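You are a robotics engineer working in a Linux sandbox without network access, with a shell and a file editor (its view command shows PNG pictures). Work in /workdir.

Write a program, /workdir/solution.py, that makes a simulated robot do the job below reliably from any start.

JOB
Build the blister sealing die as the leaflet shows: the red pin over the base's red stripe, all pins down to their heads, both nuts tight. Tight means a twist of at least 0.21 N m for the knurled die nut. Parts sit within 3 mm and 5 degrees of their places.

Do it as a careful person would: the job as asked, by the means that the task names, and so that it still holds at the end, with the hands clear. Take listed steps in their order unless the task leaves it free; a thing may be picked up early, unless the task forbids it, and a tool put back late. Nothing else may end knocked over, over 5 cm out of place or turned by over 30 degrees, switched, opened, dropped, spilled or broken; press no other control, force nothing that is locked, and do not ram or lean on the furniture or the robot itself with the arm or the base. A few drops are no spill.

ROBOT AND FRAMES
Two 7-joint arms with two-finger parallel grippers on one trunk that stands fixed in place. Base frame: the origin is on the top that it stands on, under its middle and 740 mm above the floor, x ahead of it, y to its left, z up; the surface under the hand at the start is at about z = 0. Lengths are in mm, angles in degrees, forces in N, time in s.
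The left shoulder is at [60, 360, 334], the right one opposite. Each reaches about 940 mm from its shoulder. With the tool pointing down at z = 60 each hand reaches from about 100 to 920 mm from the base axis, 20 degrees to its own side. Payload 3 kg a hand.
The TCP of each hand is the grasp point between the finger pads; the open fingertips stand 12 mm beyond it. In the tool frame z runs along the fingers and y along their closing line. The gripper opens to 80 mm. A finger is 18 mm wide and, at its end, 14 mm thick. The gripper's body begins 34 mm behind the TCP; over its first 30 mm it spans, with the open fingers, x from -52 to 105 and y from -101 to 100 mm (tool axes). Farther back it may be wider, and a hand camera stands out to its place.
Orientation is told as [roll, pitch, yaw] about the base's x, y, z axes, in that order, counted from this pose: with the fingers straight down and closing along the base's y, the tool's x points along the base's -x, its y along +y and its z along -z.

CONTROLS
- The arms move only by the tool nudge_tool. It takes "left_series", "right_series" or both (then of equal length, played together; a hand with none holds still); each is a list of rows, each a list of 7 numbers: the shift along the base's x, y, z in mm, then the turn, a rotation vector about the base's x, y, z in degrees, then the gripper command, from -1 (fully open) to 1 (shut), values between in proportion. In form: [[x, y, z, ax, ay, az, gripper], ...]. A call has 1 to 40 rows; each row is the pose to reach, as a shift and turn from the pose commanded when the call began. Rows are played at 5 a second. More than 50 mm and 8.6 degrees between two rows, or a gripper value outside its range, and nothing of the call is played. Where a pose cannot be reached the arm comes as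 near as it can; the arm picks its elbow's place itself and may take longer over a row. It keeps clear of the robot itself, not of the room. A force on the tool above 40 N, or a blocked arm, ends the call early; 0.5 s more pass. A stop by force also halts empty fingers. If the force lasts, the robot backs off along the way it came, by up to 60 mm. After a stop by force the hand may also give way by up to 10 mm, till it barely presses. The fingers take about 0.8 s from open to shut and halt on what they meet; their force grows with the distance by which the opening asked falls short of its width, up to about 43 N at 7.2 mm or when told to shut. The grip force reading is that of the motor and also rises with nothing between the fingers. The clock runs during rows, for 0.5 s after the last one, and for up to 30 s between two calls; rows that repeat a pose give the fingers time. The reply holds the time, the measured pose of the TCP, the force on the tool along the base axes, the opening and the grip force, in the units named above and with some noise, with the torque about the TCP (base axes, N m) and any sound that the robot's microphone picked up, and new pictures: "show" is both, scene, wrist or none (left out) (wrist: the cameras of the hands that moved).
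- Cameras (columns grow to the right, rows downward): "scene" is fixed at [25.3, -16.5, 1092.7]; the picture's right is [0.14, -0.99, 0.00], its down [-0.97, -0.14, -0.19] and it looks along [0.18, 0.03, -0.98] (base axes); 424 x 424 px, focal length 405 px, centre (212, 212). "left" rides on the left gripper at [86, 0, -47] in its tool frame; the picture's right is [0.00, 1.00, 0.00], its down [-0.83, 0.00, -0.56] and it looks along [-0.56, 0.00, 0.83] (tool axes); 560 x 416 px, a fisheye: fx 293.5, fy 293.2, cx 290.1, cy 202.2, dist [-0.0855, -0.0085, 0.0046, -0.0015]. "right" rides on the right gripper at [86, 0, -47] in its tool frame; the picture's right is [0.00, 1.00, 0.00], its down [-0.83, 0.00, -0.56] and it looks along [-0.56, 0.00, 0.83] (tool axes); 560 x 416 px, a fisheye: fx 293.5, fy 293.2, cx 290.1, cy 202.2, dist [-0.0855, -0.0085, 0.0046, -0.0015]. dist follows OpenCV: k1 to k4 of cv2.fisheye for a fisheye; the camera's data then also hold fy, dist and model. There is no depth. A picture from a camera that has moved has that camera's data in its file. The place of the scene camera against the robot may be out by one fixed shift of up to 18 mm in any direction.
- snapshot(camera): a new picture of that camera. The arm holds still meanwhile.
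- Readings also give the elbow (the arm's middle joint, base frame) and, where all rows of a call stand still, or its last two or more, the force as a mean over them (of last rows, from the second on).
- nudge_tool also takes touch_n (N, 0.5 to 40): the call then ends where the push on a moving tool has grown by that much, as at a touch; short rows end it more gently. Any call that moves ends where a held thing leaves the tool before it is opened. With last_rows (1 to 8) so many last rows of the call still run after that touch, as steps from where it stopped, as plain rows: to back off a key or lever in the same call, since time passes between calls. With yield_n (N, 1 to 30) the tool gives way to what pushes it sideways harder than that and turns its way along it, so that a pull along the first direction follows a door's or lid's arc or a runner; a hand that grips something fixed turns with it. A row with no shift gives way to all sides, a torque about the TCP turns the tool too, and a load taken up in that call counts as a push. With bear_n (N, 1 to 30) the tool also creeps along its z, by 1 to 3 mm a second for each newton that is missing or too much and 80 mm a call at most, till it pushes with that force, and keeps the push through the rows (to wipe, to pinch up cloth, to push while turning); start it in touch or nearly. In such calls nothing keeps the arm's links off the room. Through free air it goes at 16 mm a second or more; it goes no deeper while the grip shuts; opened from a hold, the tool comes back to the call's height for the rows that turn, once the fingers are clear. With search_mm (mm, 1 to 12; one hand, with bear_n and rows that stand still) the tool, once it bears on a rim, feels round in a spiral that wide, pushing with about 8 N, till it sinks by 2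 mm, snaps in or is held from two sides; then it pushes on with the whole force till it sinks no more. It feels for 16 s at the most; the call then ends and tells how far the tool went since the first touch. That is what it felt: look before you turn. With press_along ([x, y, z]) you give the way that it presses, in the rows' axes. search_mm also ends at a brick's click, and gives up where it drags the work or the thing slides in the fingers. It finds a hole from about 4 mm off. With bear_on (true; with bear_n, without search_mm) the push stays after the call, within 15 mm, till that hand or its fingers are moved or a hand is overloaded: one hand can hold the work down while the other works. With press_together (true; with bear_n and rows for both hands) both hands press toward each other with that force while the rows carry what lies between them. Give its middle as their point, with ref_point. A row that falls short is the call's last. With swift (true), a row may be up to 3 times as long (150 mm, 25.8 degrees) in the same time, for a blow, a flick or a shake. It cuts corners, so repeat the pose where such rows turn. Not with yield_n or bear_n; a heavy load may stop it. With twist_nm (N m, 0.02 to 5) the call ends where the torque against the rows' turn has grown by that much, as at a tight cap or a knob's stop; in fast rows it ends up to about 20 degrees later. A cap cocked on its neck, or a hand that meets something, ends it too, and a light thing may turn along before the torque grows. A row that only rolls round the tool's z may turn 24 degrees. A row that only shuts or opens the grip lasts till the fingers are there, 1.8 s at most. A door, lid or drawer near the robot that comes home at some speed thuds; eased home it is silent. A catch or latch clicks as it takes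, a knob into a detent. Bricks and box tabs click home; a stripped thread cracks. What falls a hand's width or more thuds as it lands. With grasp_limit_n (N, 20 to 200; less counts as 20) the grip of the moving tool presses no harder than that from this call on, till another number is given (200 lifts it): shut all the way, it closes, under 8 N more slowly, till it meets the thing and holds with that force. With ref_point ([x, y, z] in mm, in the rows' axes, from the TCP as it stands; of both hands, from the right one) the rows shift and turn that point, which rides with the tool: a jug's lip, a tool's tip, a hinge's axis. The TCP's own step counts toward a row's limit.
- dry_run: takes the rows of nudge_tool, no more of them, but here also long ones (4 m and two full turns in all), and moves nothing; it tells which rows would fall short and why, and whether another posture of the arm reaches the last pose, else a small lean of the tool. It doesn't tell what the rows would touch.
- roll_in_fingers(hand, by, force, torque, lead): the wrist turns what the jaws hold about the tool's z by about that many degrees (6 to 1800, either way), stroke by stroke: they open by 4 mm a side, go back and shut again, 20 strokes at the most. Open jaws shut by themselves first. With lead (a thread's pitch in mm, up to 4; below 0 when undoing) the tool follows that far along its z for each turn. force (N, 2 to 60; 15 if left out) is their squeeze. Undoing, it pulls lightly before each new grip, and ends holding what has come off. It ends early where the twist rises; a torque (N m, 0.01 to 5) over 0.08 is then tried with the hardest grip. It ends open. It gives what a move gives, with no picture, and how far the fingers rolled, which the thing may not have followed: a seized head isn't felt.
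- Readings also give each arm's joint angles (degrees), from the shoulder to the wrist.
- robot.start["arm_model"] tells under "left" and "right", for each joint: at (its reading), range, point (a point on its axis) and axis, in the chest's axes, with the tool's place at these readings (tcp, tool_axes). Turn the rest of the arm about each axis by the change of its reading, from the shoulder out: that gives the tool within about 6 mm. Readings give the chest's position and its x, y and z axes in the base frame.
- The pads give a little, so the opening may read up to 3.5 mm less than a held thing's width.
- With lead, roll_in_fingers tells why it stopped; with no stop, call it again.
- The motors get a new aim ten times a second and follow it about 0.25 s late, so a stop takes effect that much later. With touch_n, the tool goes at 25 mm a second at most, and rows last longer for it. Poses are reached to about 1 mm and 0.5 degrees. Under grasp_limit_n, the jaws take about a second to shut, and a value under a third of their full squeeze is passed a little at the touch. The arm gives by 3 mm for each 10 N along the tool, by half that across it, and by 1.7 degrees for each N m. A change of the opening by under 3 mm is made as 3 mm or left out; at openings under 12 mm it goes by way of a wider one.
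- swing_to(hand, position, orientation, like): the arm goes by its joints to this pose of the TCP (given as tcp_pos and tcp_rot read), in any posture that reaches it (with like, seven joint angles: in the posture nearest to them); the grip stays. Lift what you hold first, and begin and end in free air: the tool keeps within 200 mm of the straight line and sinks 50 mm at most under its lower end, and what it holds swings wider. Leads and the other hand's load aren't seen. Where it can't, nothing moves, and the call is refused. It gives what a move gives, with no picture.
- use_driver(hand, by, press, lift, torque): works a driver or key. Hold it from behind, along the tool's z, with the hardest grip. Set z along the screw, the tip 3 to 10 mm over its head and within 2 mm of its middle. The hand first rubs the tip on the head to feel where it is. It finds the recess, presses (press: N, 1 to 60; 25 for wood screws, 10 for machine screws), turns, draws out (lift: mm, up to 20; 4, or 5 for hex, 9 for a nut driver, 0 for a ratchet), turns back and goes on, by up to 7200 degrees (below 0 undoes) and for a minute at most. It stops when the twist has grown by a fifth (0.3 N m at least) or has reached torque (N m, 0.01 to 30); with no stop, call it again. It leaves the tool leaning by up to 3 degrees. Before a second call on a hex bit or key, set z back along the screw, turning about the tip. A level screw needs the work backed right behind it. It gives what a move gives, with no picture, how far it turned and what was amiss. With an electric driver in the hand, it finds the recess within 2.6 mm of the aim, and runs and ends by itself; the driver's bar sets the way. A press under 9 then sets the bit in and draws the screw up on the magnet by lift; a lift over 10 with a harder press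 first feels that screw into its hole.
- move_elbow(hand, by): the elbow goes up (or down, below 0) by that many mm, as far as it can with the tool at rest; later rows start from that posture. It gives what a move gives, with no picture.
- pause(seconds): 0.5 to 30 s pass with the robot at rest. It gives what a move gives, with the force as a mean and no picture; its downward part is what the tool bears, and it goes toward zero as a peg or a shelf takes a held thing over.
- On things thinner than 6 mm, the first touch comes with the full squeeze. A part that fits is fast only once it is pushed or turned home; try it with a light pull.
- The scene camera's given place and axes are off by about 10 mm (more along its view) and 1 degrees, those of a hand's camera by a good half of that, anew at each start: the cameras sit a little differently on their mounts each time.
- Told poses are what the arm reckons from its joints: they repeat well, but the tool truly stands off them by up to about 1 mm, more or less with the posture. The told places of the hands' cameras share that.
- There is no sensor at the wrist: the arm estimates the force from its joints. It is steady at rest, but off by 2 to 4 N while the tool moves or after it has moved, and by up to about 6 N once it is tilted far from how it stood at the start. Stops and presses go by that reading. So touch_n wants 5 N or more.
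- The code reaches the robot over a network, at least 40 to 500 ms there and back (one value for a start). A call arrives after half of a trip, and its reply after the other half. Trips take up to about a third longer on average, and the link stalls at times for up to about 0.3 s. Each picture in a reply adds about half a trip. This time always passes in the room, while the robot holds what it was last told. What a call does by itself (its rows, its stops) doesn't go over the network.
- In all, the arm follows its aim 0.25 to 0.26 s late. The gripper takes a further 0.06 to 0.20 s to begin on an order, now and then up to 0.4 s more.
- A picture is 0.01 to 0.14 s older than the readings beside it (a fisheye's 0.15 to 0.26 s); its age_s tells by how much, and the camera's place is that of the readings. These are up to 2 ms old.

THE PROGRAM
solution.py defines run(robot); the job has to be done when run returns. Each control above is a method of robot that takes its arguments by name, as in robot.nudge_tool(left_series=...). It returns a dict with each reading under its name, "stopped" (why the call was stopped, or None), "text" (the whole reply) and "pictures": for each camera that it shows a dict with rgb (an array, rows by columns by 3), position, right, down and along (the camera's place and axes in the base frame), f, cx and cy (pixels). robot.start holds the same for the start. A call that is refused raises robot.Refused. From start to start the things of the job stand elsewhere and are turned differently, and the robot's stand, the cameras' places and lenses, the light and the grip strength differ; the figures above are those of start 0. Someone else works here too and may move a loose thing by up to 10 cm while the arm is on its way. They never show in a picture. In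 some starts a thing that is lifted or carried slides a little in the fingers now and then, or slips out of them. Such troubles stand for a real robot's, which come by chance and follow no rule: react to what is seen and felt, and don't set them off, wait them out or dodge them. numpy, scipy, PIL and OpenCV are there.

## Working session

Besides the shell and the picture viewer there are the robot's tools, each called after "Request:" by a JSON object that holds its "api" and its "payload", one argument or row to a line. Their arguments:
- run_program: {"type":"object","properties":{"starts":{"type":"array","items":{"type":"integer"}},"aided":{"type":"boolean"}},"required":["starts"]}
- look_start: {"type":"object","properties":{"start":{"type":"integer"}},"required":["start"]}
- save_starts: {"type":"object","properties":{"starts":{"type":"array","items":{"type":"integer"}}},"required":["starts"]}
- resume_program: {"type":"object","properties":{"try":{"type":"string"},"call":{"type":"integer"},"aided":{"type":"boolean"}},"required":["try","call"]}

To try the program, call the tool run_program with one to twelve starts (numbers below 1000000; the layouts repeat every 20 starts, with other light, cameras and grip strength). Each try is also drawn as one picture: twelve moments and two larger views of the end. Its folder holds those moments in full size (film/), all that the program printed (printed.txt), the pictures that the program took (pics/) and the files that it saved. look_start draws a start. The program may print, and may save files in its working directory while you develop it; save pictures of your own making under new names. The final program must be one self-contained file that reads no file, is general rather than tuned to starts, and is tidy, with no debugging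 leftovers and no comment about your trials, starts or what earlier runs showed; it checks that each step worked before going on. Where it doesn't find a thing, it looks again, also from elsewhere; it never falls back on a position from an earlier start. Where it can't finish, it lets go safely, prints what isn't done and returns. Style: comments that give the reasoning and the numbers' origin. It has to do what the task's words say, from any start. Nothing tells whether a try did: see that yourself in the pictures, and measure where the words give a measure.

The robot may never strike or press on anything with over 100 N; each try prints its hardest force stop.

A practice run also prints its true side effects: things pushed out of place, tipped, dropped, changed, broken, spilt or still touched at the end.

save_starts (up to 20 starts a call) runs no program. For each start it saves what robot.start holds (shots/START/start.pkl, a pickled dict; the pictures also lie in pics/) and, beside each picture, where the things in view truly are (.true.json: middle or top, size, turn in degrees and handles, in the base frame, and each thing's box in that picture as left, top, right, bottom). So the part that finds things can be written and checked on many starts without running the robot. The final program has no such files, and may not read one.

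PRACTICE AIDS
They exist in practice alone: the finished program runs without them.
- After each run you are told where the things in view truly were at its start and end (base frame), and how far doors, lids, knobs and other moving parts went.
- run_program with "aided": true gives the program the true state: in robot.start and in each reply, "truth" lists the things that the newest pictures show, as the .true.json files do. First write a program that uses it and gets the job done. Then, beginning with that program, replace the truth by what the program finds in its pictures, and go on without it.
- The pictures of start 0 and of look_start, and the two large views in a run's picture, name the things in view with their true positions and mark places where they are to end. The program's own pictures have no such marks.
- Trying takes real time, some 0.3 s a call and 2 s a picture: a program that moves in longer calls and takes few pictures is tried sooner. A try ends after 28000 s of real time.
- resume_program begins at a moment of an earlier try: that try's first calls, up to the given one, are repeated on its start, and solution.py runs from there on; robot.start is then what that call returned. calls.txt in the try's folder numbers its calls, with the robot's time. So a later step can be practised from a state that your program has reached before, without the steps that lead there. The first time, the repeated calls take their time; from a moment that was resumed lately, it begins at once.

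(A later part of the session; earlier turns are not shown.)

```bash
cd /workdir && cat src/00_head.py src/10_geom.py src/20_view.py
```

```text
import itertools
from functools import cached_property

import cv2
import numpy as np
from scipy import ndimage
from scipy.spatial.transform import Rotation

# ------------------------------------------------------------------ geometry

UP = np.array([0.0, 0.0, 1.0])
TOOL_DOWN = np.diag([-1.0, 1.0, -1.0])     # the tool's axes at roll = pitch = yaw = 0


def vec(*parts):
    return np.hstack(parts).astype(float)


def unit(v):
    v = np.asarray(v, float)
    return v / np.maximum(np.linalg.norm(v, axis=-1, keepdims=True), 1e-9)


def length(v):
    return float(np.linalg.norm(v))


def turn(axis, degrees):
    return Rotation.from_rotvec(unit(axis) * np.radians(degrees)).as_matrix()


def turn_between(a, b):
    """Rotation vector (degrees, base axes) that takes orientation a to orientation b."""
    return Rotation.from_matrix(b @ a.T).as_rotvec(degrees=True)


def angle(a, b):
    return float(np.degrees(np.arccos(np.clip(unit(a) @ unit(b), -1, 1))))


def shortest_turn(a, b):
    """The smallest rotation that takes direction a to direction b."""
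    axis = np.cross(a, b)
    if length(axis) < 1e-6:
        axis = np.cross(a, [0.3, 0.9, 0.1])
    return turn(axis, angle(a, b))


def tool(yaw=0.0, pitch=0.0, roll=0.0):
    return Rotation.from_euler("xyz", [roll, pitch, yaw], degrees=True).as_matrix() @ TOOL_DOWN


def bearing(v):
    return float(np.degrees(np.arctan2(v[1], v[0])))


class Pose:
    """A rigid placement: position p and axes R."""

    def __init__(self, p, R=None):
        self.p = np.array(p, float)
        self.R = np.eye(3) if R is None else np.array(R, float)

    def __matmul__(self, other):
        return Pose(self.R @ other.p + self.p, self.R @ other.R)

    def inverse(self):
        return Pose(-self.R.T @ self.p, self.R.T)

    def apply(self, points):
        return np.asarray(points, float) @ self.R.T + self.p

    def local(self, points):
        return (np.asarray(points, float) - self.p) @ self.R

    def shifted(self, shift):
        return Pose(self.p + shift, self.R)

    def raised(self, dz):
        return self.shifted(dz * UP)

    def nudged(self, six):
        """Shifted by six[:3] and turned about its own origin by six[3:] (degrees, base axes)."""
        return Pose(self.p + six[:3], Rotation.from_rotvec(six[3:], degrees=True).as_matrix() @ self.R)

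    @property
    def axis(self):
        return self.R[:, 2]

    @property
    def tilt(self):
        return angle(self.axis, UP)


def box_corners(low, high):
    return np.array(list(itertools.product(*zip(low, high))), float)


# ------------------------------------------------------------------ pictures

TIP = 12.5          # the fingertips beyond the TCP (12 by the data sheet, plus the pads' rim)
TABLE_TINT = np.array([-0.27, -0.19, 4.8])      # the green top, before a camera's cast of up to 0.07


class View:
    """A hand camera's picture, with the camera's place corrected by its hand's calibration."""

    def __init__(self, picture, tool_pose, opening, mount_error):
        self.rgb = np.asarray(picture["rgb"])
        self.image = cv2.GaussianBlur(self.rgb.astype(np.float32), (0, 0), 0.6)
        axes = np.column_stack([picture["right"], picture["down"], picture["along"]])
        self.told = Pose(picture["position"], Rotation.from_matrix(axes).as_matrix())
        self.focal = vec(picture["f"], picture.get("fy", picture["f"]))
        self.centre = vec(picture["cx"], picture["cy"])
        self.dist = np.asarray(picture["dist"], float)
        self.tool, self.opening = tool_pose, opening
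        self._likeness = {}
        self.correct(mount_error)

    def correct(self, mount_error):
        self.camera = self.told @ Pose(np.zeros(3)).nudged(mount_error)
        for stale in ("free", "edges", "roundness"):
            self.__dict__.pop(stale, None)

    def _bend(self, theta):
        k, t2 = self.dist, theta * theta
        return 1 + t2 * (k[0] + t2 * (k[1] + t2 * (k[2] + t2 * k[3])))

    def project(self, points, camera=None):
        d = (camera or self.camera).local(points)
        r = np.hypot(d[..., 0], d[..., 1]) + 1e-9
        theta = np.minimum(np.arctan2(r, d[..., 2]), 1.45)     # past the lens's rim in any case
        return d[..., :2] * (theta * self._bend(theta) / r)[..., None] * self.focal + self.centre

    @cached_property
    def free(self):
        """Mask of the pixels that show the room: not the lens's dark rim, the palm or the fingers."""
        mask = np.zeros(self.rgb.shape[:2], np.uint8)
        cv2.circle(mask, tuple(int(c) for c in self.centre), int(0.94 * self.focal[0]), 1, -1)
        palm = np.array([[24, y, -33] for y in range(-110, 111, 10)], float)
        edge = self.project(self.tool.apply(palm))
        cv2.fillPoly(mask, [np.int32(np.vstack([edge, [[900, 900], [-300, 900]]]))], 0)
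        for side in (-1, 1):
            y = self.opening / 2
            for low, high in (((-10, y - 0.5, -9), (10, y + 15.5, TIP + 1)),
                              ((-12, y + 5, -36), (12, y + 29, -7))):
                corners = self.project(self.tool.apply(box_corners(low, high) * [1, side, 1]))
                cv2.fillConvexPoly(mask, cv2.convexHull(np.int32(corners)), 0)
        return cv2.erode(mask, np.ones((5, 5), np.uint8), borderValue=0)

    def sees(self, pixels):
        return sample(self.free, pixels, cv2.INTER_NEAREST) > 0

    @cached_property
    def tints(self):
        """log R/G, log B/G and log brightness, less the table's: free of colour cast and exposure."""
        logs = np.log(self.image + 6)       # the offset keeps the grain of black things from counting as colour
        tints = np.dstack([logs[..., 0] - logs[..., 1], logs[..., 2] - logs[..., 1], logs.mean(2)])
        some, table = tints[::4, ::4][self.free[::4, ::4] > 0], TABLE_TINT
        for _ in range(3):
            alike = some[np.linalg.norm(some[:, :2] - table[:2], axis=1) < 0.12]
            if len(alike) > 200:
                table = np.median(alike, 0)
        return tints - np.float32(table)

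    def likeness(self, kind):
        """How like the kind's colour each pixel is, from 0 to 1."""
        if kind not in self._likeness:
            off = np.square(np.square((self.tints - np.float32(kind.tint)) / np.float32(kind.spread)))
            self._likeness[kind] = np.exp(-0.5 * (off @ np.ones(3, np.float32)))
        return self._likeness[kind]

    @cached_property
    def edges(self):
        """Each pixel's edge direction as a doubled-angle vector, of length near 1 on a clear edge."""
        image = 16 * np.sqrt(self.image)       # the root lifts the edges of dark things
        dx, dy = (cv2.Sobel(image, -1, *order) / 8 for order in ((1, 0), (0, 1)))
        xx, yy, xy = ((a * b).sum(2) for a, b in ((dx, dx), (dy, dy), (dx, dy)))
        return np.float32(np.dstack([xx - yy, 2 * xy]) * (self.free / (xx + yy + 36))[..., None])

    @cached_property
    def roundness(self):
        """High where edges of all directions lie close together, as round a small part."""
        amount, net = (cv2.GaussianBlur(np.float32(e), (0, 0), 7) for e in (np.linalg.norm(self.edges, axis=2), self.edges))
        return amount - np.linalg.norm(net, axis=2)

    def plan(self, low, high, z, step):
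        x, y = np.meshgrid(np.arange(low[0], high[0], step), np.arange(low[1], high[1], step), indexing="ij")
        points = np.dstack([x, y, np.full_like(x, z, dtype=float)])
        pixels = self.project(points)
        return sample(self.image, pixels), self.sees(pixels), points


def sample(image, pixels, mode=cv2.INTER_LINEAR):
    """The image's values at an array of (column, row) places; zero outside."""
    pixels = np.asarray(pixels, np.float32)
    flat = pixels.reshape(-1, 2)
    padded = np.vstack([flat, np.zeros((1000 - len(flat) % 1000, 2), np.float32)])    # remap limits the sides
    values = cv2.remap(image, padded.reshape(-1, 1000, 2), None, mode)
    return values.reshape(len(padded), -1)[:len(flat)].reshape(pixels.shape[:-1] + image.shape[2:])


def edge_strength(view, pixels, normals, offsets):
    """Colour change per pixel across each outline point, at even offsets along its normal."""
    step = offsets[1] - offsets[0]
    span = np.r_[offsets[0] - step, offsets, offsets[-1] + step]
    along = normals[:, ::-1] * [1, -1]
    line = pixels[:, None] + normals[:, None] * span[None, :, None]
    colour = sum(sample(view.image, line + s * along[:, None]) for s in (-0.8, 0, 0.8)) / 3
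    return np.linalg.norm(colour[:, 2:] - colour[:, :-2], axis=2) / (2 * step)


def outline_in(view, shape, pose):
    """The shape's outline points that are in view: points (shape's frame), pixels, normals."""
    points, tangents = shape.outline(pose.local(view.camera.p))
    pixels = view.project(pose.apply(points))
    along = unit(view.project(pose.apply(points + 0.2 * tangents)) - pixels)
    seen = view.sees(pixels)
    return points[seen], pixels[seen], (along[:, ::-1] * [1, -1])[seen]


def match_edges(view, shape, pose, reach):
    """For each outline point, the best colour edge within reach pixels across it."""
    points, pixels, normals = outline_in(view, shape, pose)
    offsets = np.arange(-reach - 0.5, reach + 0.6, 0.5)
    strength = edge_strength(view, pixels, normals, offsets)
    inner = strength[:, 1:-1]
    peak = (inner >= strength[:, :-2]) & (inner > strength[:, 2:])
    # The root keeps a glint nearby from outbidding a fainter edge at the expected place.
    merit = peak * np.sqrt(inner) * np.exp(-0.5 * (offsets[1:-1] / (0.8 * reach)) ** 2)
    best = merit.argmax(1) + 1
    rows = np.arange(len(points))
    before, top, after = (strength[rows, best + k] for k in (-1, 0, 1))
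    shift = offsets[best] + 0.25 * (before - after) / np.minimum(before - 2 * top + after, -1e-6)
    weight = (merit.max(1, initial=0) > 0) * np.clip((top - 2.0) / 8.0, 0, 1)     # grain gives about 2
    return points, pixels + normals * np.clip(shift, -reach, reach)[:, None], normals, weight


def robust_solve(residuals, start, spread, weight, scale):
    """Gauss-Newton with Cauchy weights; spread is each unknown's prior about zero (0 holds it)."""
    x, free = np.array(start, float), np.flatnonzero(spread)
    for _ in range(3):
        r = residuals(x)
        J = np.column_stack([(residuals(x + 0.01 * np.eye(len(x))[i]) - r) / 0.01 for i in free])
        # Neighbouring outline points err together, so each counts as good to a whole pixel.
        w = weight / (1 + (r / scale) ** 2)
        prior = 1 / spread[free] ** 2
        x[free] -= np.linalg.solve(J.T @ (J * w[:, None]) + np.diag(prior), J.T @ (w * r) + prior * x[free])
    return x


def refine(views, shape, pose, spread, reaches=(4, 2.5, 1.5, 1.5)):
    """Fit the shape's outline to the views; gives the pose and the share of it that lies on edges."""
    spread, x = np.array(spread, float), np.zeros(6)
    for reach in reaches:
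        matches = [match_edges(v, shape, pose.nudged(x), reach) for v in views]
        weight = np.concatenate([m[3] for m in matches])
        if len(weight) < 12:
            return pose, 0.0

        def residuals(six):
            moved = pose.nudged(six)
            return np.concatenate([((v.project(moved.apply(points)) - target) * normals).sum(1)
                                   for v, (points, target, normals, _) in zip(views, matches)])

        x = robust_solve(residuals, x, spread, weight, 0.3 * reach)
    return pose.nudged(x), float(np.mean(np.sqrt(weight) * (np.abs(residuals(x)) < 0.8)))
```

```bash
cd /workdir && cat src/30_shapes.py src/40_calib.py src/42_room.py
```

```text
# ------------------------------------------------------------------ the parts' shapes
# Plates and base: x runs along the part toward the red pin's end, y across, z = 0 on the top face.

def rectangle(half_x, half_y, centre=(0, 0), step=4.0):
    """Points round a rectangle, clear of its corners, and their outward normals."""
    points, normals = [], []
    for n in ((1, 0), (-1, 0), (0, 1), (0, -1)):
        out, run = (half_x, half_y) if n[0] else (half_y, half_x)
        for s in np.linspace(2 - run, run - 2, max(2, int(2 * run / step))):
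            points.append(vec(centre, 0) + out * vec(n, 0) + s * vec(-n[1], n[0], 0))
            normals.append(vec(n, 0))
    return np.array(points), np.array(normals)


def circle(count):
    a = np.arange(count) * 2 * np.pi / count
    return np.column_stack([np.cos(a), np.sin(a), np.zeros(count)])


class Slab:
    """A flat thing: the edges of its top face, and its bulk as (half length, half width, top) blocks."""

    def __init__(self, rims, blocks, prints=()):
        edges = rims + list(prints)
        self.points, self.normals = (np.vstack([edge[k] for edge in edges]) for k in (0, 1))
        self.printed = np.arange(len(self.points)) >= sum(len(p) for p, _ in rims)
        self.blocks, self.half = blocks, np.array(blocks[0][:2])

    def outline(self, eye):
        # Where the wall below a rim shows, rim and wall are alike in colour; those rims are left out.
        keep = self.printed | ((unit(eye - self.points) * self.normals).sum(1) < 0.03)
        return self.points[keep], np.cross(UP, self.normals[keep])

    def tops(self, pose, x, y):
        """The height of the thing over these places; later blocks replace earlier ones."""
        plane = pose.p[2] - ((x - pose.p[0]) * pose.axis[0] + (y - pose.p[1]) * pose.axis[1]) / pose.axis[2]
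        local = np.abs(pose.local(np.dstack([x, y, plane])))
        tops = np.full(x.shape, -np.inf)
        for half_x, half_y, top in self.blocks:
            tops[(local[..., 0] <= half_x) & (local[..., 1] <= half_y)] = top
        return plane + tops


class Tent(Slab):
    """The leaflet, from the middle of its foot: x along the foot, y away from the reader."""

    HALF, LEAN, HEIGHT, DEPTH = 210.0, 141.0, 265.0, 200.0

    def __init__(self):
        run, rise = np.arange(-206, 207, 6.0)[:, None], np.arange(0.02, 0.9, 0.02)[:, None]
        slope = vec(0, self.LEAN, self.HEIGHT)
        lines = [(run * [1, 0, 0], vec(1, 0, 0))] + [(rise * slope + [s * self.HALF, 0, 0], unit(slope)) for s in (-1, 1)]
        self.points = np.vstack([p for p, _ in lines])
        self.tangents = np.vstack([np.tile(t, (len(p), 1)) for p, t in lines])
        self.half = vec(self.HALF, self.DEPTH)

    def outline(self, eye):
        return self.points, self.tangents

    def tops(self, pose, x, y):
        along, back, _ = pose.local(np.dstack([x, y, 0 * x])).transpose(2, 0, 1)
        margin = 5      # paper may bow
        inside = (np.abs(along) < self.HALF + margin) & (back > -margin) & (back < self.DEPTH + margin)
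        return np.where(inside, np.minimum((back + margin) / self.LEAN, 1) * (self.HEIGHT + margin), -np.inf)


# All sizes were measured in rectified hand-camera pictures and checked by touch.
BASE_TOP, STAND_TOP, TRAY_TOP, RACK_TOP = 12.0, 16.0, 12.0, 30.0
STUD_X, STRIPE_X = 118.0, 70.8
BRASS_HOLES = [(-40.0, 44.0), (40.0, 44.0), (0.0, -44.0)]
RED_HOLE = (STRIPE_X, 0.0)
STUD_HOLES = [(-STUD_X, 0.0), (STUD_X, 0.0)]
HOLE_R = 4.5
PLATE_HALF, WINDOW_HALF = (135.0, 56.0), (60.0, 19.0)


def plate_shape():
    window, inward = rectangle(*WINDOW_HALF, step=3.0)
    ring = circle(24)
    holes = [(vec(c, 0) + HOLE_R * ring, -ring) for c in BRASS_HOLES + STUD_HOLES + [RED_HOLE]]
    return Slab([rectangle(*PLATE_HALF), (window, -inward)] + holes, [(*PLATE_HALF, 0), (*WINDOW_HALF, -np.inf)])


PLATE = plate_shape()
BASE = Slab([rectangle(139.3, 59.3)], [(140, 60, 0), (165, 13, 0)], [rectangle(8, 50, (STRIPE_X, 0))])
STAND = Slab([rectangle(99, 51)], [(99, 51, 0), (86, 52, -13)])
TRAY = Slab([rectangle(120, 40)], [(120, 40, 0), (115, 36, -8)])
RACK = Slab([rectangle(88, 16)], [(89, 17, 0)])
LEAFLET = Tent()


class Turned:
    """A part of round section: its profile as (height, radius) from foot to top, and its bore."""

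    def __init__(self, profile, bore=0.0):
        self.z, self.r = np.array(profile, float).T
        self.bore = bore
        self.height, self.radius = self.z[-1], self.r.max()
        self.half = vec(self.height, self.radius)
        slope = unit(np.column_stack([np.diff(self.z), -np.diff(self.r)]))
        self.faces = np.vstack([[0, -1], slope, [0, 1]])      # outward (radial, axial) normals

    def outline(self, eye):
        ring = circle(int(16 + 3 * self.radius))
        around = np.cross(UP, ring)
        points, tangents = [], []
        for k, (z, r) in enumerate(zip(self.z, self.r)):
            rim = ring * r + z * UP
            facing = [((ring * nr + nz * UP) * (eye - rim)).sum(1) > 0 for nr, nz in self.faces[k:k + 2]]
            keep = facing[0] != facing[1]
            if k in (0, len(self.z) - 1) and facing[k > 0][0] and self.bore:      # an end face shows
                keep[:] = True
                points.append(ring[::2] * self.bore + z * UP)
                tangents.append(around[::2])
            points.append(rim[keep])
            tangents.append(around[keep])
        for k, (nr, nz) in enumerate(self.faces[1:-1]):
            cosine = (self.r[k] * nr - nz * (eye[2] - self.z[k])) / max(nr * np.hypot(*eye[:2]), 1e-6)
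            if abs(cosine) < 1:
                share = np.arange(0.5, self.z[k + 1] - self.z[k], 1.0)[:, None] / (self.z[k + 1] - self.z[k])
                for side in (-1, 1):
                    a = np.arctan2(eye[1], eye[0]) + side * np.arccos(cosine)
                    out = np.array([np.cos(a), np.sin(a), 0])
                    low, high = (out * self.r[i] + self.z[i] * UP for i in (k, k + 1))
                    points.append(low + share * (high - low))
                    tangents.append(unit(high - low) + 0 * share)
        points, tangents = np.vstack(points), np.vstack(tangents)
        # Leave out what the part itself hides.
        way = points[:, None] + unit(eye - points)[:, None] * np.arange(1.0, 28, 2.0)[:, None]
        inside = np.hypot(way[..., 0], way[..., 1]) < np.interp(way[..., 2], self.z, self.r, 0, 0) - 0.15
        keep = ~inside.any(1)
        return points[keep], tangents[keep]

    def resting(self, axis):
        """Its pose with the axis so, its middle over the origin and its lowest point at z = 0."""
        axis = unit(axis)
        lowest = (self.z * axis[2] - self.r * np.hypot(*axis[:2])).min()
        return Pose(vec(-axis[:2] * self.height / 2, -lowest), shortest_turn(UP, axis))

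    def tops(self, pose, x, y):
        tops = np.full(x.shape, -np.inf)
        for z in np.linspace(self.z[0], self.height, 9):
            centre, r = pose.apply(z * UP), np.interp(z, self.z, self.r)
            near = np.hypot(x - centre[0], y - centre[1]) <= r + 0.5
            tops[near] = np.maximum(tops[near], centre[2] + r * np.hypot(*pose.axis[:2]))
        return tops


PIN = Turned([(0, 2.0), (4.5, 3.8), (18, 3.8), (18.01, 6.0), (33.5, 6.0), (36, 4.5)])
SPACER = Turned([(0, 11.0), (28, 11.0)], bore=5.3)
NUT = Turned([(0, 9.0), (4.5, 9.0), (4.51, 15.0), (16, 15.0)], bore=4.05)
STUD = Turned([(0, 4.0), (53, 4.0), (54, 3.0)])


class Kind:
    """A sort of thing: its shape, and its tint (see View.tints) with the spread that light gives it."""

    def __init__(self, name, shape, tint=None, spread=(0.1, 0.1, 0.5)):
        self.name, self.shape, self.tint, self.spread = name, shape, tint, np.array(spread)


TABLE = Kind("table", None, (0.0, 0.0, 0.1), (0.12, 0.12, 0.45))
BLUE_BASE = Kind("base", BASE, (0.0, 0.42, 0.1), (0.16, 0.16, 0.9))
GREY_TRAY = Kind("tray", TRAY, (0.26, 0.19, -0.45), (0.1, 0.1, 0.55))
WHITE_RACK = Kind("rack", RACK, (0.28, 0.15, 0.55), (0.1, 0.1, 0.4))
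PAPER = Kind("leaflet", LEAFLET, (0.3, 0.12, 0.4), (0.13, 0.13, 0.45))
WOODEN_STAND, STEEL_STUD = Kind("stand", STAND), Kind("stud", STUD)
CAVITY_PLATE = Kind("cavity plate", PLATE, (0.56, 0.0, -0.15), (0.2, 0.16, 0.8))
GASKET = Kind("gasket", PLATE, (0.75, -0.3, 0.1), (0.17, 0.14, 0.8))
DIE_SPACER = Kind("spacer", SPACER, (0.26, 0.17, 0.0), (0.14, 0.13, 1.0))
DIE_NUT = Kind("nut", NUT, (0.27, 0.21, -1.4), (0.16, 0.16, 0.8))
BRASS_PIN = Kind("brass pin", PIN, (0.38, -0.38, -0.25), (0.2, 0.25, 1.1))
RED_PIN = Kind("red pin", PIN, (1.25, 0.08, -0.35), (0.45, 0.22, 1.1))
def calibrate(views, base):
    """The camera's error on its mount (shift, turn) and the base's pose, from views all round it."""
    spread = vec([6] * 3, [0.7] * 3, 20, 20, 1.0, 0, 0, 5)     # mount errors as the data sheet tells
    x = np.zeros(12)
    for reach in (18, 12, 8, 5, 3, 2, 1.5):
        for view in views:
            view.correct(x[:6])
        matches = [match_edges(v, BASE, base.nudged(x[6:]), reach) for v in views]

        def residuals(x):
            pose, error = base.nudged(x[6:]), Pose(np.zeros(3)).nudged(x[:6])
            return np.concatenate([((v.project(pose.apply(points), v.told @ error) - target) * normals).sum(1)
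                                   for v, (points, target, normals, _) in zip(views, matches)])

        x = robust_solve(residuals, x, spread, np.concatenate([m[3] for m in matches]), 0.3 * reach)
    return x[:6], base.nudged(x[6:]), float(np.mean(np.abs(residuals(x)) < 0.8))


# ------------------------------------------------------------------ the room as a height map

class Thing:
    def __init__(self, kind, pose, fixed=False):
        self.kind, self.pose, self.fixed = kind, pose, fixed

    @property
    def middle(self):
        return self.pose.apply(getattr(self.kind.shape, "height", 0) / 2 * UP)


def grid_over(low, high, step):
    return np.meshgrid(np.arange(low[0], high[0], step), np.arange(low[1], high[1], step), indexing="ij")


class Heights:
    """The top of these things over the table, in cells of 2 mm."""

    LOW, HIGH, STEP = vec(-100, -800), vec(900, 800), 2.0
    X, Y = grid_over(LOW, HIGH, STEP)

    def __init__(self, things):
        self.z = np.zeros(self.X.shape, np.float32)
        for thing in things:
            reach = length(thing.kind.shape.half) + 20
            (a, b), (c, d) = (self.cells(thing.pose.p + s * reach) for s in (-1, 1))
            part = np.s_[a:c + 1, b:d + 1]
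            self.z[part] = np.maximum(self.z[part], thing.kind.shape.tops(thing.pose, self.X[part], self.Y[part]))
        self.wide = ndimage.maximum_filter(self.z, 5)      # grown by 4 mm, for the coarser points of the hand's body

    def cells(self, points):
        cells = np.rint((points[..., :2] - self.LOW) / self.STEP).astype(int)
        return tuple(np.clip(cells[..., k], 0, self.z.shape[k] - 1) for k in (0, 1))

    def under(self, points):
        return self.z[self.cells(points)]

    def gap(self, points, wide=False):
        """How far the points may sink before one of them touches; below zero, how far they must rise."""
        return float((points[..., 2] - (self.wide if wide else self.z)[self.cells(points)]).min())

    def shows(self, eye, points):
        """Which of the points can be seen from the eye."""
        shown = np.ones(points.shape[:-1], bool)
        for share in np.linspace(0.2, 0.9, 14) ** 2:
            way = points + share * (eye - points)
            shown &= way[..., 2] > self.under(way) - 2
        return shown
```

```bash
cd /workdir && cat src/44_find.py src/50_hand.py
```

```text
# ------------------------------------------------------------------ finding things in pictures

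TABLE_LOW, TABLE_HIGH = (70, -700), (690, 700)      # where the arms can work


class Plan:
    """The level plane at height z, pieced together from pictures: each place mostly from its steepest view."""

    STEP = 4.0

    def __init__(self, views, z, heights):
        x, y = grid_over(TABLE_LOW, TABLE_HIGH, self.STEP)
        self.views, self.points = views, np.dstack([x, y, z + 0 * x])
        self.pixels = [view.project(self.points) for view in views]
        weights = np.array([view.sees(pixels) * heights.shows(view.camera.p, self.points)
                            * unit(view.camera.p - self.points)[..., 2] ** 12
                            for view, pixels in zip(views, self.pixels)])
        self.weights = weights / (weights.sum(0) + 1e-7)

    def of(self, measure):
        return np.float32(sum(weight * sample(measure(view), pixels)
                              for view, pixels, weight in zip(self.views, self.pixels, self.weights)))

    @cached_property
    def table(self):
        """Mask of the table's top, with all that stands on it; the floor round it is green too, but darker."""
        labels, _ = ndimage.label(ndimage.binary_opening(self.of(lambda view: view.likeness(TABLE)) > 0.5, iterations=3))
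        sizes = np.bincount(labels.ravel())
        sizes[0] = 0
        cells = np.argwhere(sizes[labels] > 0.15 * sizes.max())
        return cv2.fillConvexPoly(np.zeros(labels.shape, np.uint8), cv2.convexHull(np.int32(cells[:, ::-1])), 1)


def rough_slab(views, kind, z, heights, half=None):
    """The best place for a rectangle of the kind's colour with another colour round it: pose, score."""
    step, rim = Plan.STEP, 14.0
    half = kind.shape.half if half is None else half
    plan = Plan(views, z, heights)
    like, points = plan.of(lambda view: view.likeness(kind)), plan.points
    reach = step * np.ceil(length(half + rim) / step)
    x, y = grid_over((-reach, -reach), (reach + 1, reach + 1), step)
    best = None, -1.0
    for yaw in range(-180, 0, 3):
        local = Pose(np.zeros(3), turn(UP, yaw)).local(np.dstack([x, y, 0 * x]))[..., :2]
        outside = (np.abs(local) - half).max(-1)
        inner, ring = outside < 0, (outside > 0) & (outside < rim)
        if kind is PAPER:       # the strip at its foot goes on toward the back
            ring &= local[..., 1] < 0
        score = cv2.filter2D(like, -1, np.float32(inner / inner.sum() - ring / ring.sum()),
                             borderType=cv2.BORDER_CONSTANT)
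        cell = np.unravel_index(score.argmax(), score.shape)
        if score[cell] > best[1]:
            best = Pose(points[cell], turn(UP, yaw)), float(score[cell])
    return best


def steep_views(views, point, count):
    seeing = [v for v in views if v.sees(v.project(point[None]))[0]] or views
    return sorted(seeing, key=lambda v: angle(v.camera.p - point, UP))[:count]


WIDE_REACHES = (12, 8, 5, 3, 2, 1.5)


def find_leaflet(views):
    half = vec(Tent.HALF, 30)
    pose, score = rough_slab(views, PAPER, 0, Heights([]), half)
    if score < 0.25:
        return None
    foot = pose @ Pose([0, -half[1], 0])
    return refine(steep_views(views, foot.p, 4), LEAFLET, foot, (15, 15, 0, 0, 0, 4), WIDE_REACHES)[0]


def find_slab(views, kind, z, heights, rise=0.0):
    """A flat thing whose top is at z (give or take rise), the right way round: its pose or None."""
    pose, score = rough_slab(views, kind, z, heights)
    if score < 0.4:
        return None
    near = steep_views(views, pose.p, 3)
    spread = (10, 10, rise, rise / 5, rise / 5, 3)
    fits = [refine(near, kind.shape, pose @ Pose(np.zeros(3), turn(UP, way)), spread, WIDE_REACHES) for way in (0, 180)]
    return max(fits, key=lambda fit: fit[1])[0]


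def postures(shape):
    """The directions of the axis in which a turned part may rest: upright, lying, leaning, upside down."""
    axes = [UP] + list(circle(16)) + list(circle(10) + 1.2 * UP) + [-UP]
    return [UP] + list(circle(12)[:6]) if shape is SPACER else axes


def outline_score(view, kind, pose, shifts):
    """For each shift of the pose, how well outline and colour fit the picture (0 to 1)."""
    shape = kind.shape
    _, pixels, normals = outline_in(view, shape, pose)
    if len(pixels) < 20:
        return np.zeros(len(shifts))
    middle = pose.apply(shape.height / 2 * UP)
    moves = (view.project(middle + shifts) - view.project(middle))[:, None]
    doubled = np.column_stack([normals[:, 0] ** 2 - normals[:, 1] ** 2, 2 * normals[:, 0] * normals[:, 1]])
    edge = sample(view.edges, pixels + moves).reshape(len(shifts), -1) @ np.float32(doubled).ravel() / len(pixels)
    body = np.vstack([circle(6) * 0.65 * shape.radius + share * shape.height * UP for share in (0.65, 0.9)])
    colour = sample(view.likeness(kind), view.project(pose.apply(body)) + moves).mean(-1)
    return np.maximum(edge, 0) * (0.2 + 0.8 * colour)


def sweep(views, kind, floor, centre, radius, step):
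    """For each posture, the part's best place within the radius: (score, pose), best first."""
    x, y = grid_over((-radius, -radius), (radius + 0.1, radius + 0.1), step)
    places = np.column_stack([x.ravel() + centre[0], y.ravel() + centre[1], 0 * x.ravel()])
    places[:, 2] = floor.under(places)
    anchor = vec(centre[:2], np.median(places[:, 2]))
    found = []
    for axis in postures(kind.shape):
        pose = kind.shape.resting(axis).shifted(anchor)
        scores = np.sort([outline_score(view, kind, pose, places - anchor) for view in views] + [0 * x.ravel()], 0)
        score = scores[-2:].mean(0)     # two views must agree; a third may have it hidden
        found.append((float(score.max()), pose.shifted(places[score.argmax()] - anchor)))
    return sorted(found, key=lambda f: -f[0])


def fit_turned(views, kind, floor, centre, radius, step):
    """The part of this kind near the centre, in whatever posture: (score, pose)."""
    fits = []
    for score, pose in sweep(views, kind, floor, centre, radius, step)[:3]:
        half = kind.shape.height / 2
        lean = 0 if abs(pose.axis[2]) > 0.99 else 12
        middle, quality = refine(views, Centred(kind.shape), pose @ Pose(half * UP), (3, 3, 2, lean, lean, lean))
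        pose = middle @ Pose(-half * UP)
        score = np.sort([outline_score(view, kind, pose, np.zeros((1, 3)))[0] for view in views] + [0])[-2:].mean()
        fits.append((float(np.sqrt(score * quality)), pose))
    return max(fits, key=lambda fit: fit[0])


class Centred:
    """A turned shape with its origin in its middle, so that a fit tilts it about that point."""

    def __init__(self, shape):
        self.shape, self.offset = shape, shape.height / 2 * UP

    def outline(self, eye):
        points, tangents = self.shape.outline(eye + self.offset)
        return points - self.offset, tangents


def find_turned(plan, kind, floor):
    """Where parts of the kind may be, anywhere on the table: (score, thing), best first."""
    def promise(view):
        like = view.likeness(kind)
        spot, around = (cv2.GaussianBlur(like, (0, 0), s * kind.shape.radius) for s in (0.45, 2.0))
        return view.roundness * (spot - 0.6 * around)

    x, y = plan.points[..., 0], plan.points[..., 1]
    off_limits = (floor.under(plan.points) > 60) | (np.hypot(x - 60, np.abs(y) - 360) < 100) | (np.hypot(x, y) < 55)
    level = plan.of(promise) * plan.table * ~off_limits     # not on the leaflet, the arms' feet or the pole's
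    peaks = np.argwhere((level == ndimage.maximum_filter(level, 7)) & (level > 0.004))
    found = []
    for i, j in sorted(peaks, key=lambda p: -level[tuple(p)])[:10]:
        centre = plan.points[i, j]
        seeing = [v for v in plan.views if floor.shows(v.camera.p, vec(centre[:2], floor.under(centre) + 20))]
        score, pose = fit_turned(steep_views(seeing or plan.views, centre, 3), kind, floor, centre, 18, 2.0)
        # The rack's ends and the stripe's look like parts; a part up there is possible, but less likely.
        found.append((score * (0.7 if pose.p[2] > 9 else 1), Thing(kind, pose)))
    kept = []
    for score, thing in sorted(found, key=lambda f: -f[0]):
        if score > 0.2 and all(length(thing.middle - t.middle) > kind.shape.radius + 12 for _, t in kept):
            kept.append((score, thing))
    return kept


# ------------------------------------------------------------------ one arm

def between(a, b, share):
    return a.nudged(share * vec(b.p - a.p, turn_between(a.R, b.R)))


def subdivide(start, waypoints, step, step_degrees):
    poses = []
    for a, b in zip([start] + list(waypoints), waypoints):
        count = int(np.ceil(max(length(b.p - a.p) / step, length(turn_between(a.R, b.R)) / step_degrees, 1)))
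        poses += [between(a, b, (k + 1) / count) for k in range(count)]
    return poses


class Hand:
    def __init__(self, robot, side):
        self.robot, self.side = robot, side
        self.sign = 1 if side == "left" else -1
        self.shoulder = vec(robot.start["arm_model"][side]["point"][1]) + robot.start["chest position"]
        self.note(robot.start)
        self.aim, self.grip = self.pose, -1.0
        self.mount_error = np.zeros(6)

    def note(self, reply):
        roll, pitch, yaw = reply[self.side + "_tcp_rot"]
        self.pose = Pose(reply[self.side + "_tcp_pos"], tool(yaw, pitch, roll))
        self.opening = reply[self.side + "_grip_width"]
        self.force = vec(reply[self.side + "_wrist_force"])
        self.wrist_angle = reply[self.side + "_joint angles"][6]
        self.reply = reply

    def rows(self, poses):
        series = [vec(p.p - self.aim.p, turn_between(self.aim.R, p.R), self.grip).tolist() for p in poses]
        return {self.side + "_series": series}

    def play(self, poses, **options):
        """Play rows; True if they ran to the end."""
        for first in range(0, len(poses), 40):
            part = poses[first:first + 40]
            self.note(self.robot.nudge_tool(**self.rows(part), show="none", **options))
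            self.aim = part[-1]
            off = length(self.pose.p - self.aim.p) > 4 or length(turn_between(self.pose.R, self.aim.R)) > 2.5
            if self.reply["stopped"] or off or "bear_n" in options:
                self.aim = self.pose
                return False
        return True

    def move(self, *waypoints, step=45, **options):
        return self.play(subdivide(self.aim, waypoints, step, 8), **options)

    def set_opening(self, width, **options):
        self.grip = float(np.clip(1 - width / 40, -1, 1))
        self.play([self.aim], **options)

    def rest(self, seconds=0.5):
        self.note(self.robot.pause(seconds=seconds))

    def look(self):
        self.rest()         # a fisheye's picture is up to 0.26 s old, and the arm must have been still by then
        picture = self.robot.snapshot(camera=self.side)["pictures"][self.side]
        return View(picture, self.pose, self.opening, self.mount_error)
```

```bash
cd /workdir && cat devtools.py mech.py exp.py dev.py t6.py
```

```text
import pickle, builtins
LOG=open("log.txt","w")
np.set_printoptions(suppress=True,linewidth=200,precision=2)
def log(*a): builtins.print(*a,file=LOG,flush=True)
def rep(h,tag=''):
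    r=h.reply; s=h.side
    log(f"[{r['time']:.1f}] {tag} {s}",h.pose.p,r[s+'_tcp_rot'],'F',h.force,'T',r[s+'_ft_torque'],'w',h.opening,'q7',h.wrist_angle,'STOP' if r['stopped'] else '',r['stopped'] or '')
def truths(r,name): return [t for t in r['truth'] if name in t['name']]
SHOTS=[]
def shot(h,tag):
    h.rest(); r=h.robot.snapshot(camera=h.side); pic=r['pictures'][h.side]
    SHOTS.append(dict(tag=tag,hand=h.side,pic=pic,pos=h.pose.p,rot=h.reply[h.side+'_tcp_rot'],width=h.opening,truth=r.get('truth',[]),mount=h.mount_error))
    v=View(pic,h.pose,h.opening,h.mount_error); v.truth=r.get('truth',[]); return v
def dump(): pickle.dump(SHOTS,open('data.pkl','wb'))
def extra(r): return ' | '.join(l for l in r['text'].split('\n') if not l.startswith(('left_','right_','chest','time')))[:600]
def aim_camera(point,yaw,pitch,z):
    R=turn(UP,yaw)@tool(0,pitch); cam=R@[86,0,-47]; ax=R@[-.45,0,.89]; L=(z+cam[2]-point[2])/-ax[2]
    return Pose(point-L*ax-cam,R)
def run(robot):
    try: main(robot)
    finally: dump()
def main(robot):
    L,R=Hand(robot,'left'),Hand(robot,'right'); T={}
    for h in (L,R): h.move(Pose(vec(h.aim.p[:2],400),h.aim.R)); h.move(Pose([380,h.sign*400,380],tool(0,15)))
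    for h in (L,R):
        for t in shot(h,'survey').truth: T[(t['name'],round(t['centre'][0]/20),round(t['centre'][1]/20))]=t
    pl=[t for t in T.values() if 'cavity' in t['name']][0]; B0=Pose([pl['centre'][0]+20,pl['centre'][1]-335,12],turn(UP,-90))
    park=lambda h:(h.move(Pose(vec(h.aim.p[:2],200),h.aim.R)),h.move(Pose([370,h.sign*250,260],tool(h.sign*-20))),h.move(Pose([370,h.sign*560,420],tool())))
    for h in (L,R):
        h.move(Pose([340,-30,320],tool(0,28)))
        for t in shot(h,'survey').truth: T[(t['name'],round(t['centre'][0]/20),round(t['centre'][1]/20))]=t
        V=[]
        for yaw,pit,z in ((0,25,170),(55,10,190),(0,0,130),(-55,10,190),(-95,20,220)):
            h.move(aim_camera(B0.p,h.sign*yaw,pit,z)); V.append(shot(h,'cal'))
        h.mount_error,h.base,q=calibrate(V,B0); log(h.side,h.mount_error,h.base.p,q); park(h)
    T=list(T.values()); get=lambda n:[vec(t['centre'][:2],t['foot_top_z'][0]) for t in T if n in t['name']]
    def pick(h,G,width,tag):
        h.grip=1-width/40
        h.move(Pose(vec(h.aim.p[:2],max(h.aim.p[2],150)),h.aim.R),Pose(vec(G.p[:2],150),G.R),G.raised(45)); shot(h,tag+' hover')
        h.move(G,step=5,touch_n=8); rep(h,'down'); h.set_opening(0); rep(h,'shut'); shot(h,tag+' shut')
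        h.move(G.raised(20),step=10); h.move(Pose(vec(G.p[:2],150),G.R)); rep(h,'lift'); shot(h,tag+' held')
    def tr(h,n):
        v=shot(h,n+' after'); log('   truth',[(t['centre'],t['yaw'],t['tilt']) for t in v.truth if n in t['name']])
    h=R
    for k,(s,sx) in enumerate(zip(get('spacer'),(-118,118))):
        Rt=tool(80); pick(h,Pose(s+26*UP,Rt),40,'spacer')
        P=Pose(h.base.apply([sx,0,0])+[2.0*k,0,0],tool(30)); h.move(P.raised(140)); h.move(P.raised(54+26+4)); rep(h,'above'); shot(h,'spacer above')
        ok=h.move(P.raised(54+26-8),step=2,touch_n=6); rep(h,'enter')
        if not ok: h.play([h.aim]*3,bear_n=10,search_mm=5); rep(h,'search'); log(extra(h.reply))
        h.move(Pose(vec(h.aim.p[:2],12+26-3),h.aim.R),step=4,touch_n=8); rep(h,'seat')
        h.set_opening(40); h.move(h.aim.raised(70)); tr(h,'spacer')
    for h,n,top,th in ((R,'cavity',50,10),(L,'gasket',55,5)):
        s=get(n)[0]; Rt=tool(90) if h is R else turn([1,0,0],-10)@tool(-90)
        dz=10 if th==10 else 11
        pick(h,Pose(s+[37.5,0,dz],Rt),52,n)
        P=Pose(h.base.apply([0,37.5,0])-12*UP,turn(UP,bearing(h.base.R[:,0])+90)@Rt)
        h.move(P.raised(150)); h.move(P.raised(66+dz+4)); rep(h,'above'); shot(h,n+' above')
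        ok=h.move(P.raised(66+dz-6),step=2,touch_n=6); rep(h,'enter')
        if not ok: h.play([h.aim]*3,bear_n=10,search_mm=5); rep(h,'search'); log(extra(h.reply))
        h.move(Pose(vec(h.aim.p[:2],top-th+dz-2),h.aim.R),step=3,touch_n=8); rep(h,'seat'); shot(h,n+' seat')
        h.set_opening(52); h.move(h.aim.raised(90)); tr(h,n)
        if h is R: park(h)
    h=L
    for k,(s,hole) in enumerate(zip(get('brass')+get('red'),BRASS_HOLES+[RED_HOLE])):
        Rt=tool(-60); pick(h,Pose(s+30*UP,Rt),35,'pin')
        P=Pose(h.base.apply(vec(hole,43))+[1.0*k,0,0],Rt); h.move(P.raised(95)); h.move(P.raised(30+4)); rep(h,'above'); shot(h,'pin above')
        ok=h.move(P.raised(30-7),step=2,touch_n=6); rep(h,'enter')
        if not ok: h.play([h.aim]*3,bear_n=10,search_mm=5); rep(h,'search'); log(extra(h.reply))
        h.move(Pose(vec(h.aim.p[:2],55+14-3),h.aim.R),step=2,touch_n=12); rep(h,'seat')
        h.set_opening(35); h.move(h.aim.raised(70)); tr(h,'pin')
    park(h); h=R
    for k,(s,sx) in enumerate(zip(get('nut'),(-118,118))):
        Rt=tool(80); pick(h,Pose(s+15*UP,Rt),48,'nut')
        P=Pose(h.base.apply([sx,0,0]),tool(30)); h.move(P.raised(140)); h.move(P.raised(54+15+4)); rep(h,'above'); shot(h,'nut above')
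        ok=h.move(P.raised(54+15-8),step=2,touch_n=6); rep(h,'enter')
        if k: h.play([h.aim]*3,bear_n=8,search_mm=4); rep(h,'search'); log(extra(h.reply))
        for i in range(4):
            h.note(robot.roll_in_fingers(hand=h.side,by=1800,force=15,torque=0.3,lead=1.25)); h.aim=h.pose; rep(h,'roll'); log(extra(h.reply)); h.grip=1-h.opening/40
            tr(h,'nut')
            if h.reply['stopped']: break
        h.set_opening(48); h.move(h.aim.raised(70)); tr(h,'nut')
    park(h)
import time
def run(robot):
    try: main(robot)
    finally: dump()
def main(robot):
    h=Hand(robot,'right'); h.grip=1
    def tr(n='nut'):
        v=shot(h,n); return [(t['centre'][2],t['yaw']) for t in v.truth if n in t['name'] and t['centre'][1]>0]
    h.set_opening(42); h.move(h.aim.raised(50))
    P=Pose([299.9,138,72],tool(110)); h.move(P.raised(50)); log(tr()); h.move(P,step=5,touch_n=8); h.set_opening(0); h.rest(); rep(h,'shut')
    def step(d,look=True):
        h.move(Pose(h.aim.p,turn(UP,d)@h.aim.R)); h.rest(); r=h.reply
        log(d,'yaw',r['right_tcp_rot'][2],'Tz',r['right_ft_torque'][2],'w',h.opening,tr() if look else '',extra(r)[60:])
    for i in range(8): step(2,i%2)
    step(15); step(-8); step(-8)
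    for i in range(22): step(-1.5,i%2)
    h.set_opening(42); h.rest(); rep(h,'open'); log(tr())
import glob,pickle,sys,time
from PIL import Image
for f in sorted(glob.glob('/workdir/src/*.py')): exec(compile(open(f).read(),f,'exec'))
np.set_printoptions(suppress=True,linewidth=200,precision=2)
DATA=sorted(glob.glob('/workdir/runs/00[78]_start*/data.pkl'),key=lambda s:int(s.split('start')[1].split('/')[0]))
def loadset(f):
    L=pickle.load(open(f,'rb'))
    for e in L: e['v']=View(e['pic'],Pose(e['pos'],tool(e['rot'][2],e['rot'][1],e['rot'][0])),e['width'],np.zeros(6))
    T={}
    for e in L:
        for t in e['truth']: T[(t['name'],round(t['centre'][0]/20),round(t['centre'][1]/20))]=t
    return L,list(T.values())
def draw(v,items,scale=2,crop=None,mask=False):
    im=v.rgb.copy()
    if mask: im[v.free==0]//=2
    im=cv2.resize(im,None,fx=scale,fy=scale,interpolation=cv2.INTER_CUBIC)
    allp=[]
    for shape,pose in items:
        p,px,n=outline_in(v,shape,pose); allp.append(px)
        for u in px: cv2.circle(im,tuple(np.int32(((u+.5)*scale-.5)*8)),8,(255,0,255),-1,cv2.LINE_AA,3)
    if crop:
        c=np.vstack(allp); c=(c.mean(0) if len(c) else np.array([280,200]))*scale
        im=cv2.getRectSubPix(im,(crop,crop),(float(int(c[0])),float(int(c[1]))))
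    return im
def grid(ims,cols,out='/workdir/v/a.png'):
    h=max(i.shape[0] for i in ims); w=max(i.shape[1] for i in ims); rows=(len(ims)+cols-1)//cols
    W=np.zeros((h*rows,w*cols,3),np.uint8)
    for k,i in enumerate(ims): W[k//cols*h:k//cols*h+i.shape[0],k%cols*w:k%cols*w+i.shape[1]]=np.clip(i,0,255)
    Image.fromarray(W).save(out)
def calset(f):
    L,T=loadset(f); pl=[t for t in T if 'cavity' in t['name']][0]; B={}
    P0=Pose([pl['centre'][0]+20,pl['centre'][1]-335,12],turn(UP,-90))
    for h in ('left','right'):
        V=[e['v'] for e in L if e['hand']==h and e['tag'] in('cal',)]
        x,B[h],q=calibrate(V,P0); B[h+'x']=x; B[h+'q']=q
        for e in L:
            if e['hand']==h: e['v'].correct(x)
    B['true']=P0
    return L,T,B
def loadrun(f):
    L=pickle.load(open(f,'rb'))
    for e in L: e['v']=View(e['pic'],Pose(e['pos'],tool(e['rot'][2],e['rot'][1],e['rot'][0])),e['width'],e['mount'])
    return L
from dev import *
ims=[]
for f in DATA[:int(sys.argv[1])]:
    L,T,B=calset(f); V=[e['v'] for e in L if e['tag']=='survey']; t0=time.time()
    tr=lambda n:[t for t in T if n in t['name']]
    lf=find_leaflet(V); t=tr('leaflet')[0]
    things=[Thing(PAPER,lf)]; H=Heights(things)
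    print(f[-20:],'leaflet',lf.local(vec(t['centre'][:2],0)),round(bearing(lf.R[:,0])-t['yaw'],1))
    for k,z,n in ((BLUE_BASE,12,None),(CAVITY_PLATE,26,'cavity'),(GASKET,21,'gasket'),(GREY_TRAY,12,'tray'),(WHITE_RACK,30,None)):
        sc=rough_slab(V,k,z,H)[1] if k is CAVITY_PLATE else 0; p=find_slab(V,k,z,H); things.append(Thing(k,p))
        ref=B['true'].p if k is BLUE_BASE else tr(n)[0]['centre'] if n else np.zeros(3)
        0 and print('   ',k.name,round(sc,2),(p.p-ref)[:2],round(bearing(p.R[:,0])-(tr(n)[0]['yaw'] if n else -90),1),end=';')
    print(time.time()-t0); H=Heights(things)
    PL=Plan(V,20,H)
    skip=lambda P:(H.under(P)>60)|(np.hypot(P[...,0]-60,np.abs(P[...,1])-360)<110)|(np.hypot(P[...,0],P[...,1])<60)
    for k,n in ((BRASS_PIN,'brass'),(RED_PIN,'red'),(DIE_NUT,'nut'),(DIE_SPACER,'spacer')):
        t0=time.time(); F=find_turned(PL,k,H); out=[]
        for s,th in F[:len(tr(n))+2]:
            d=min(length(th.middle-t['centre']) for t in tr(n)); out.append(f'{s:.2f}:{d:.0f}/{th.pose.tilt:.0f}' if d<20 else f'{s:.2f}:X{th.middle[:2].astype(int)}')
        print('   ',n,len(tr(n)),out,round(time.time()-t0,1))
    ims.append((np.dstack([PL.of(lambda v:v.image[...,k].copy()) for k in range(3)])*(0.5+0.5*PL.table[...,None]))[::-1,::-1])
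grid(ims,4)
```

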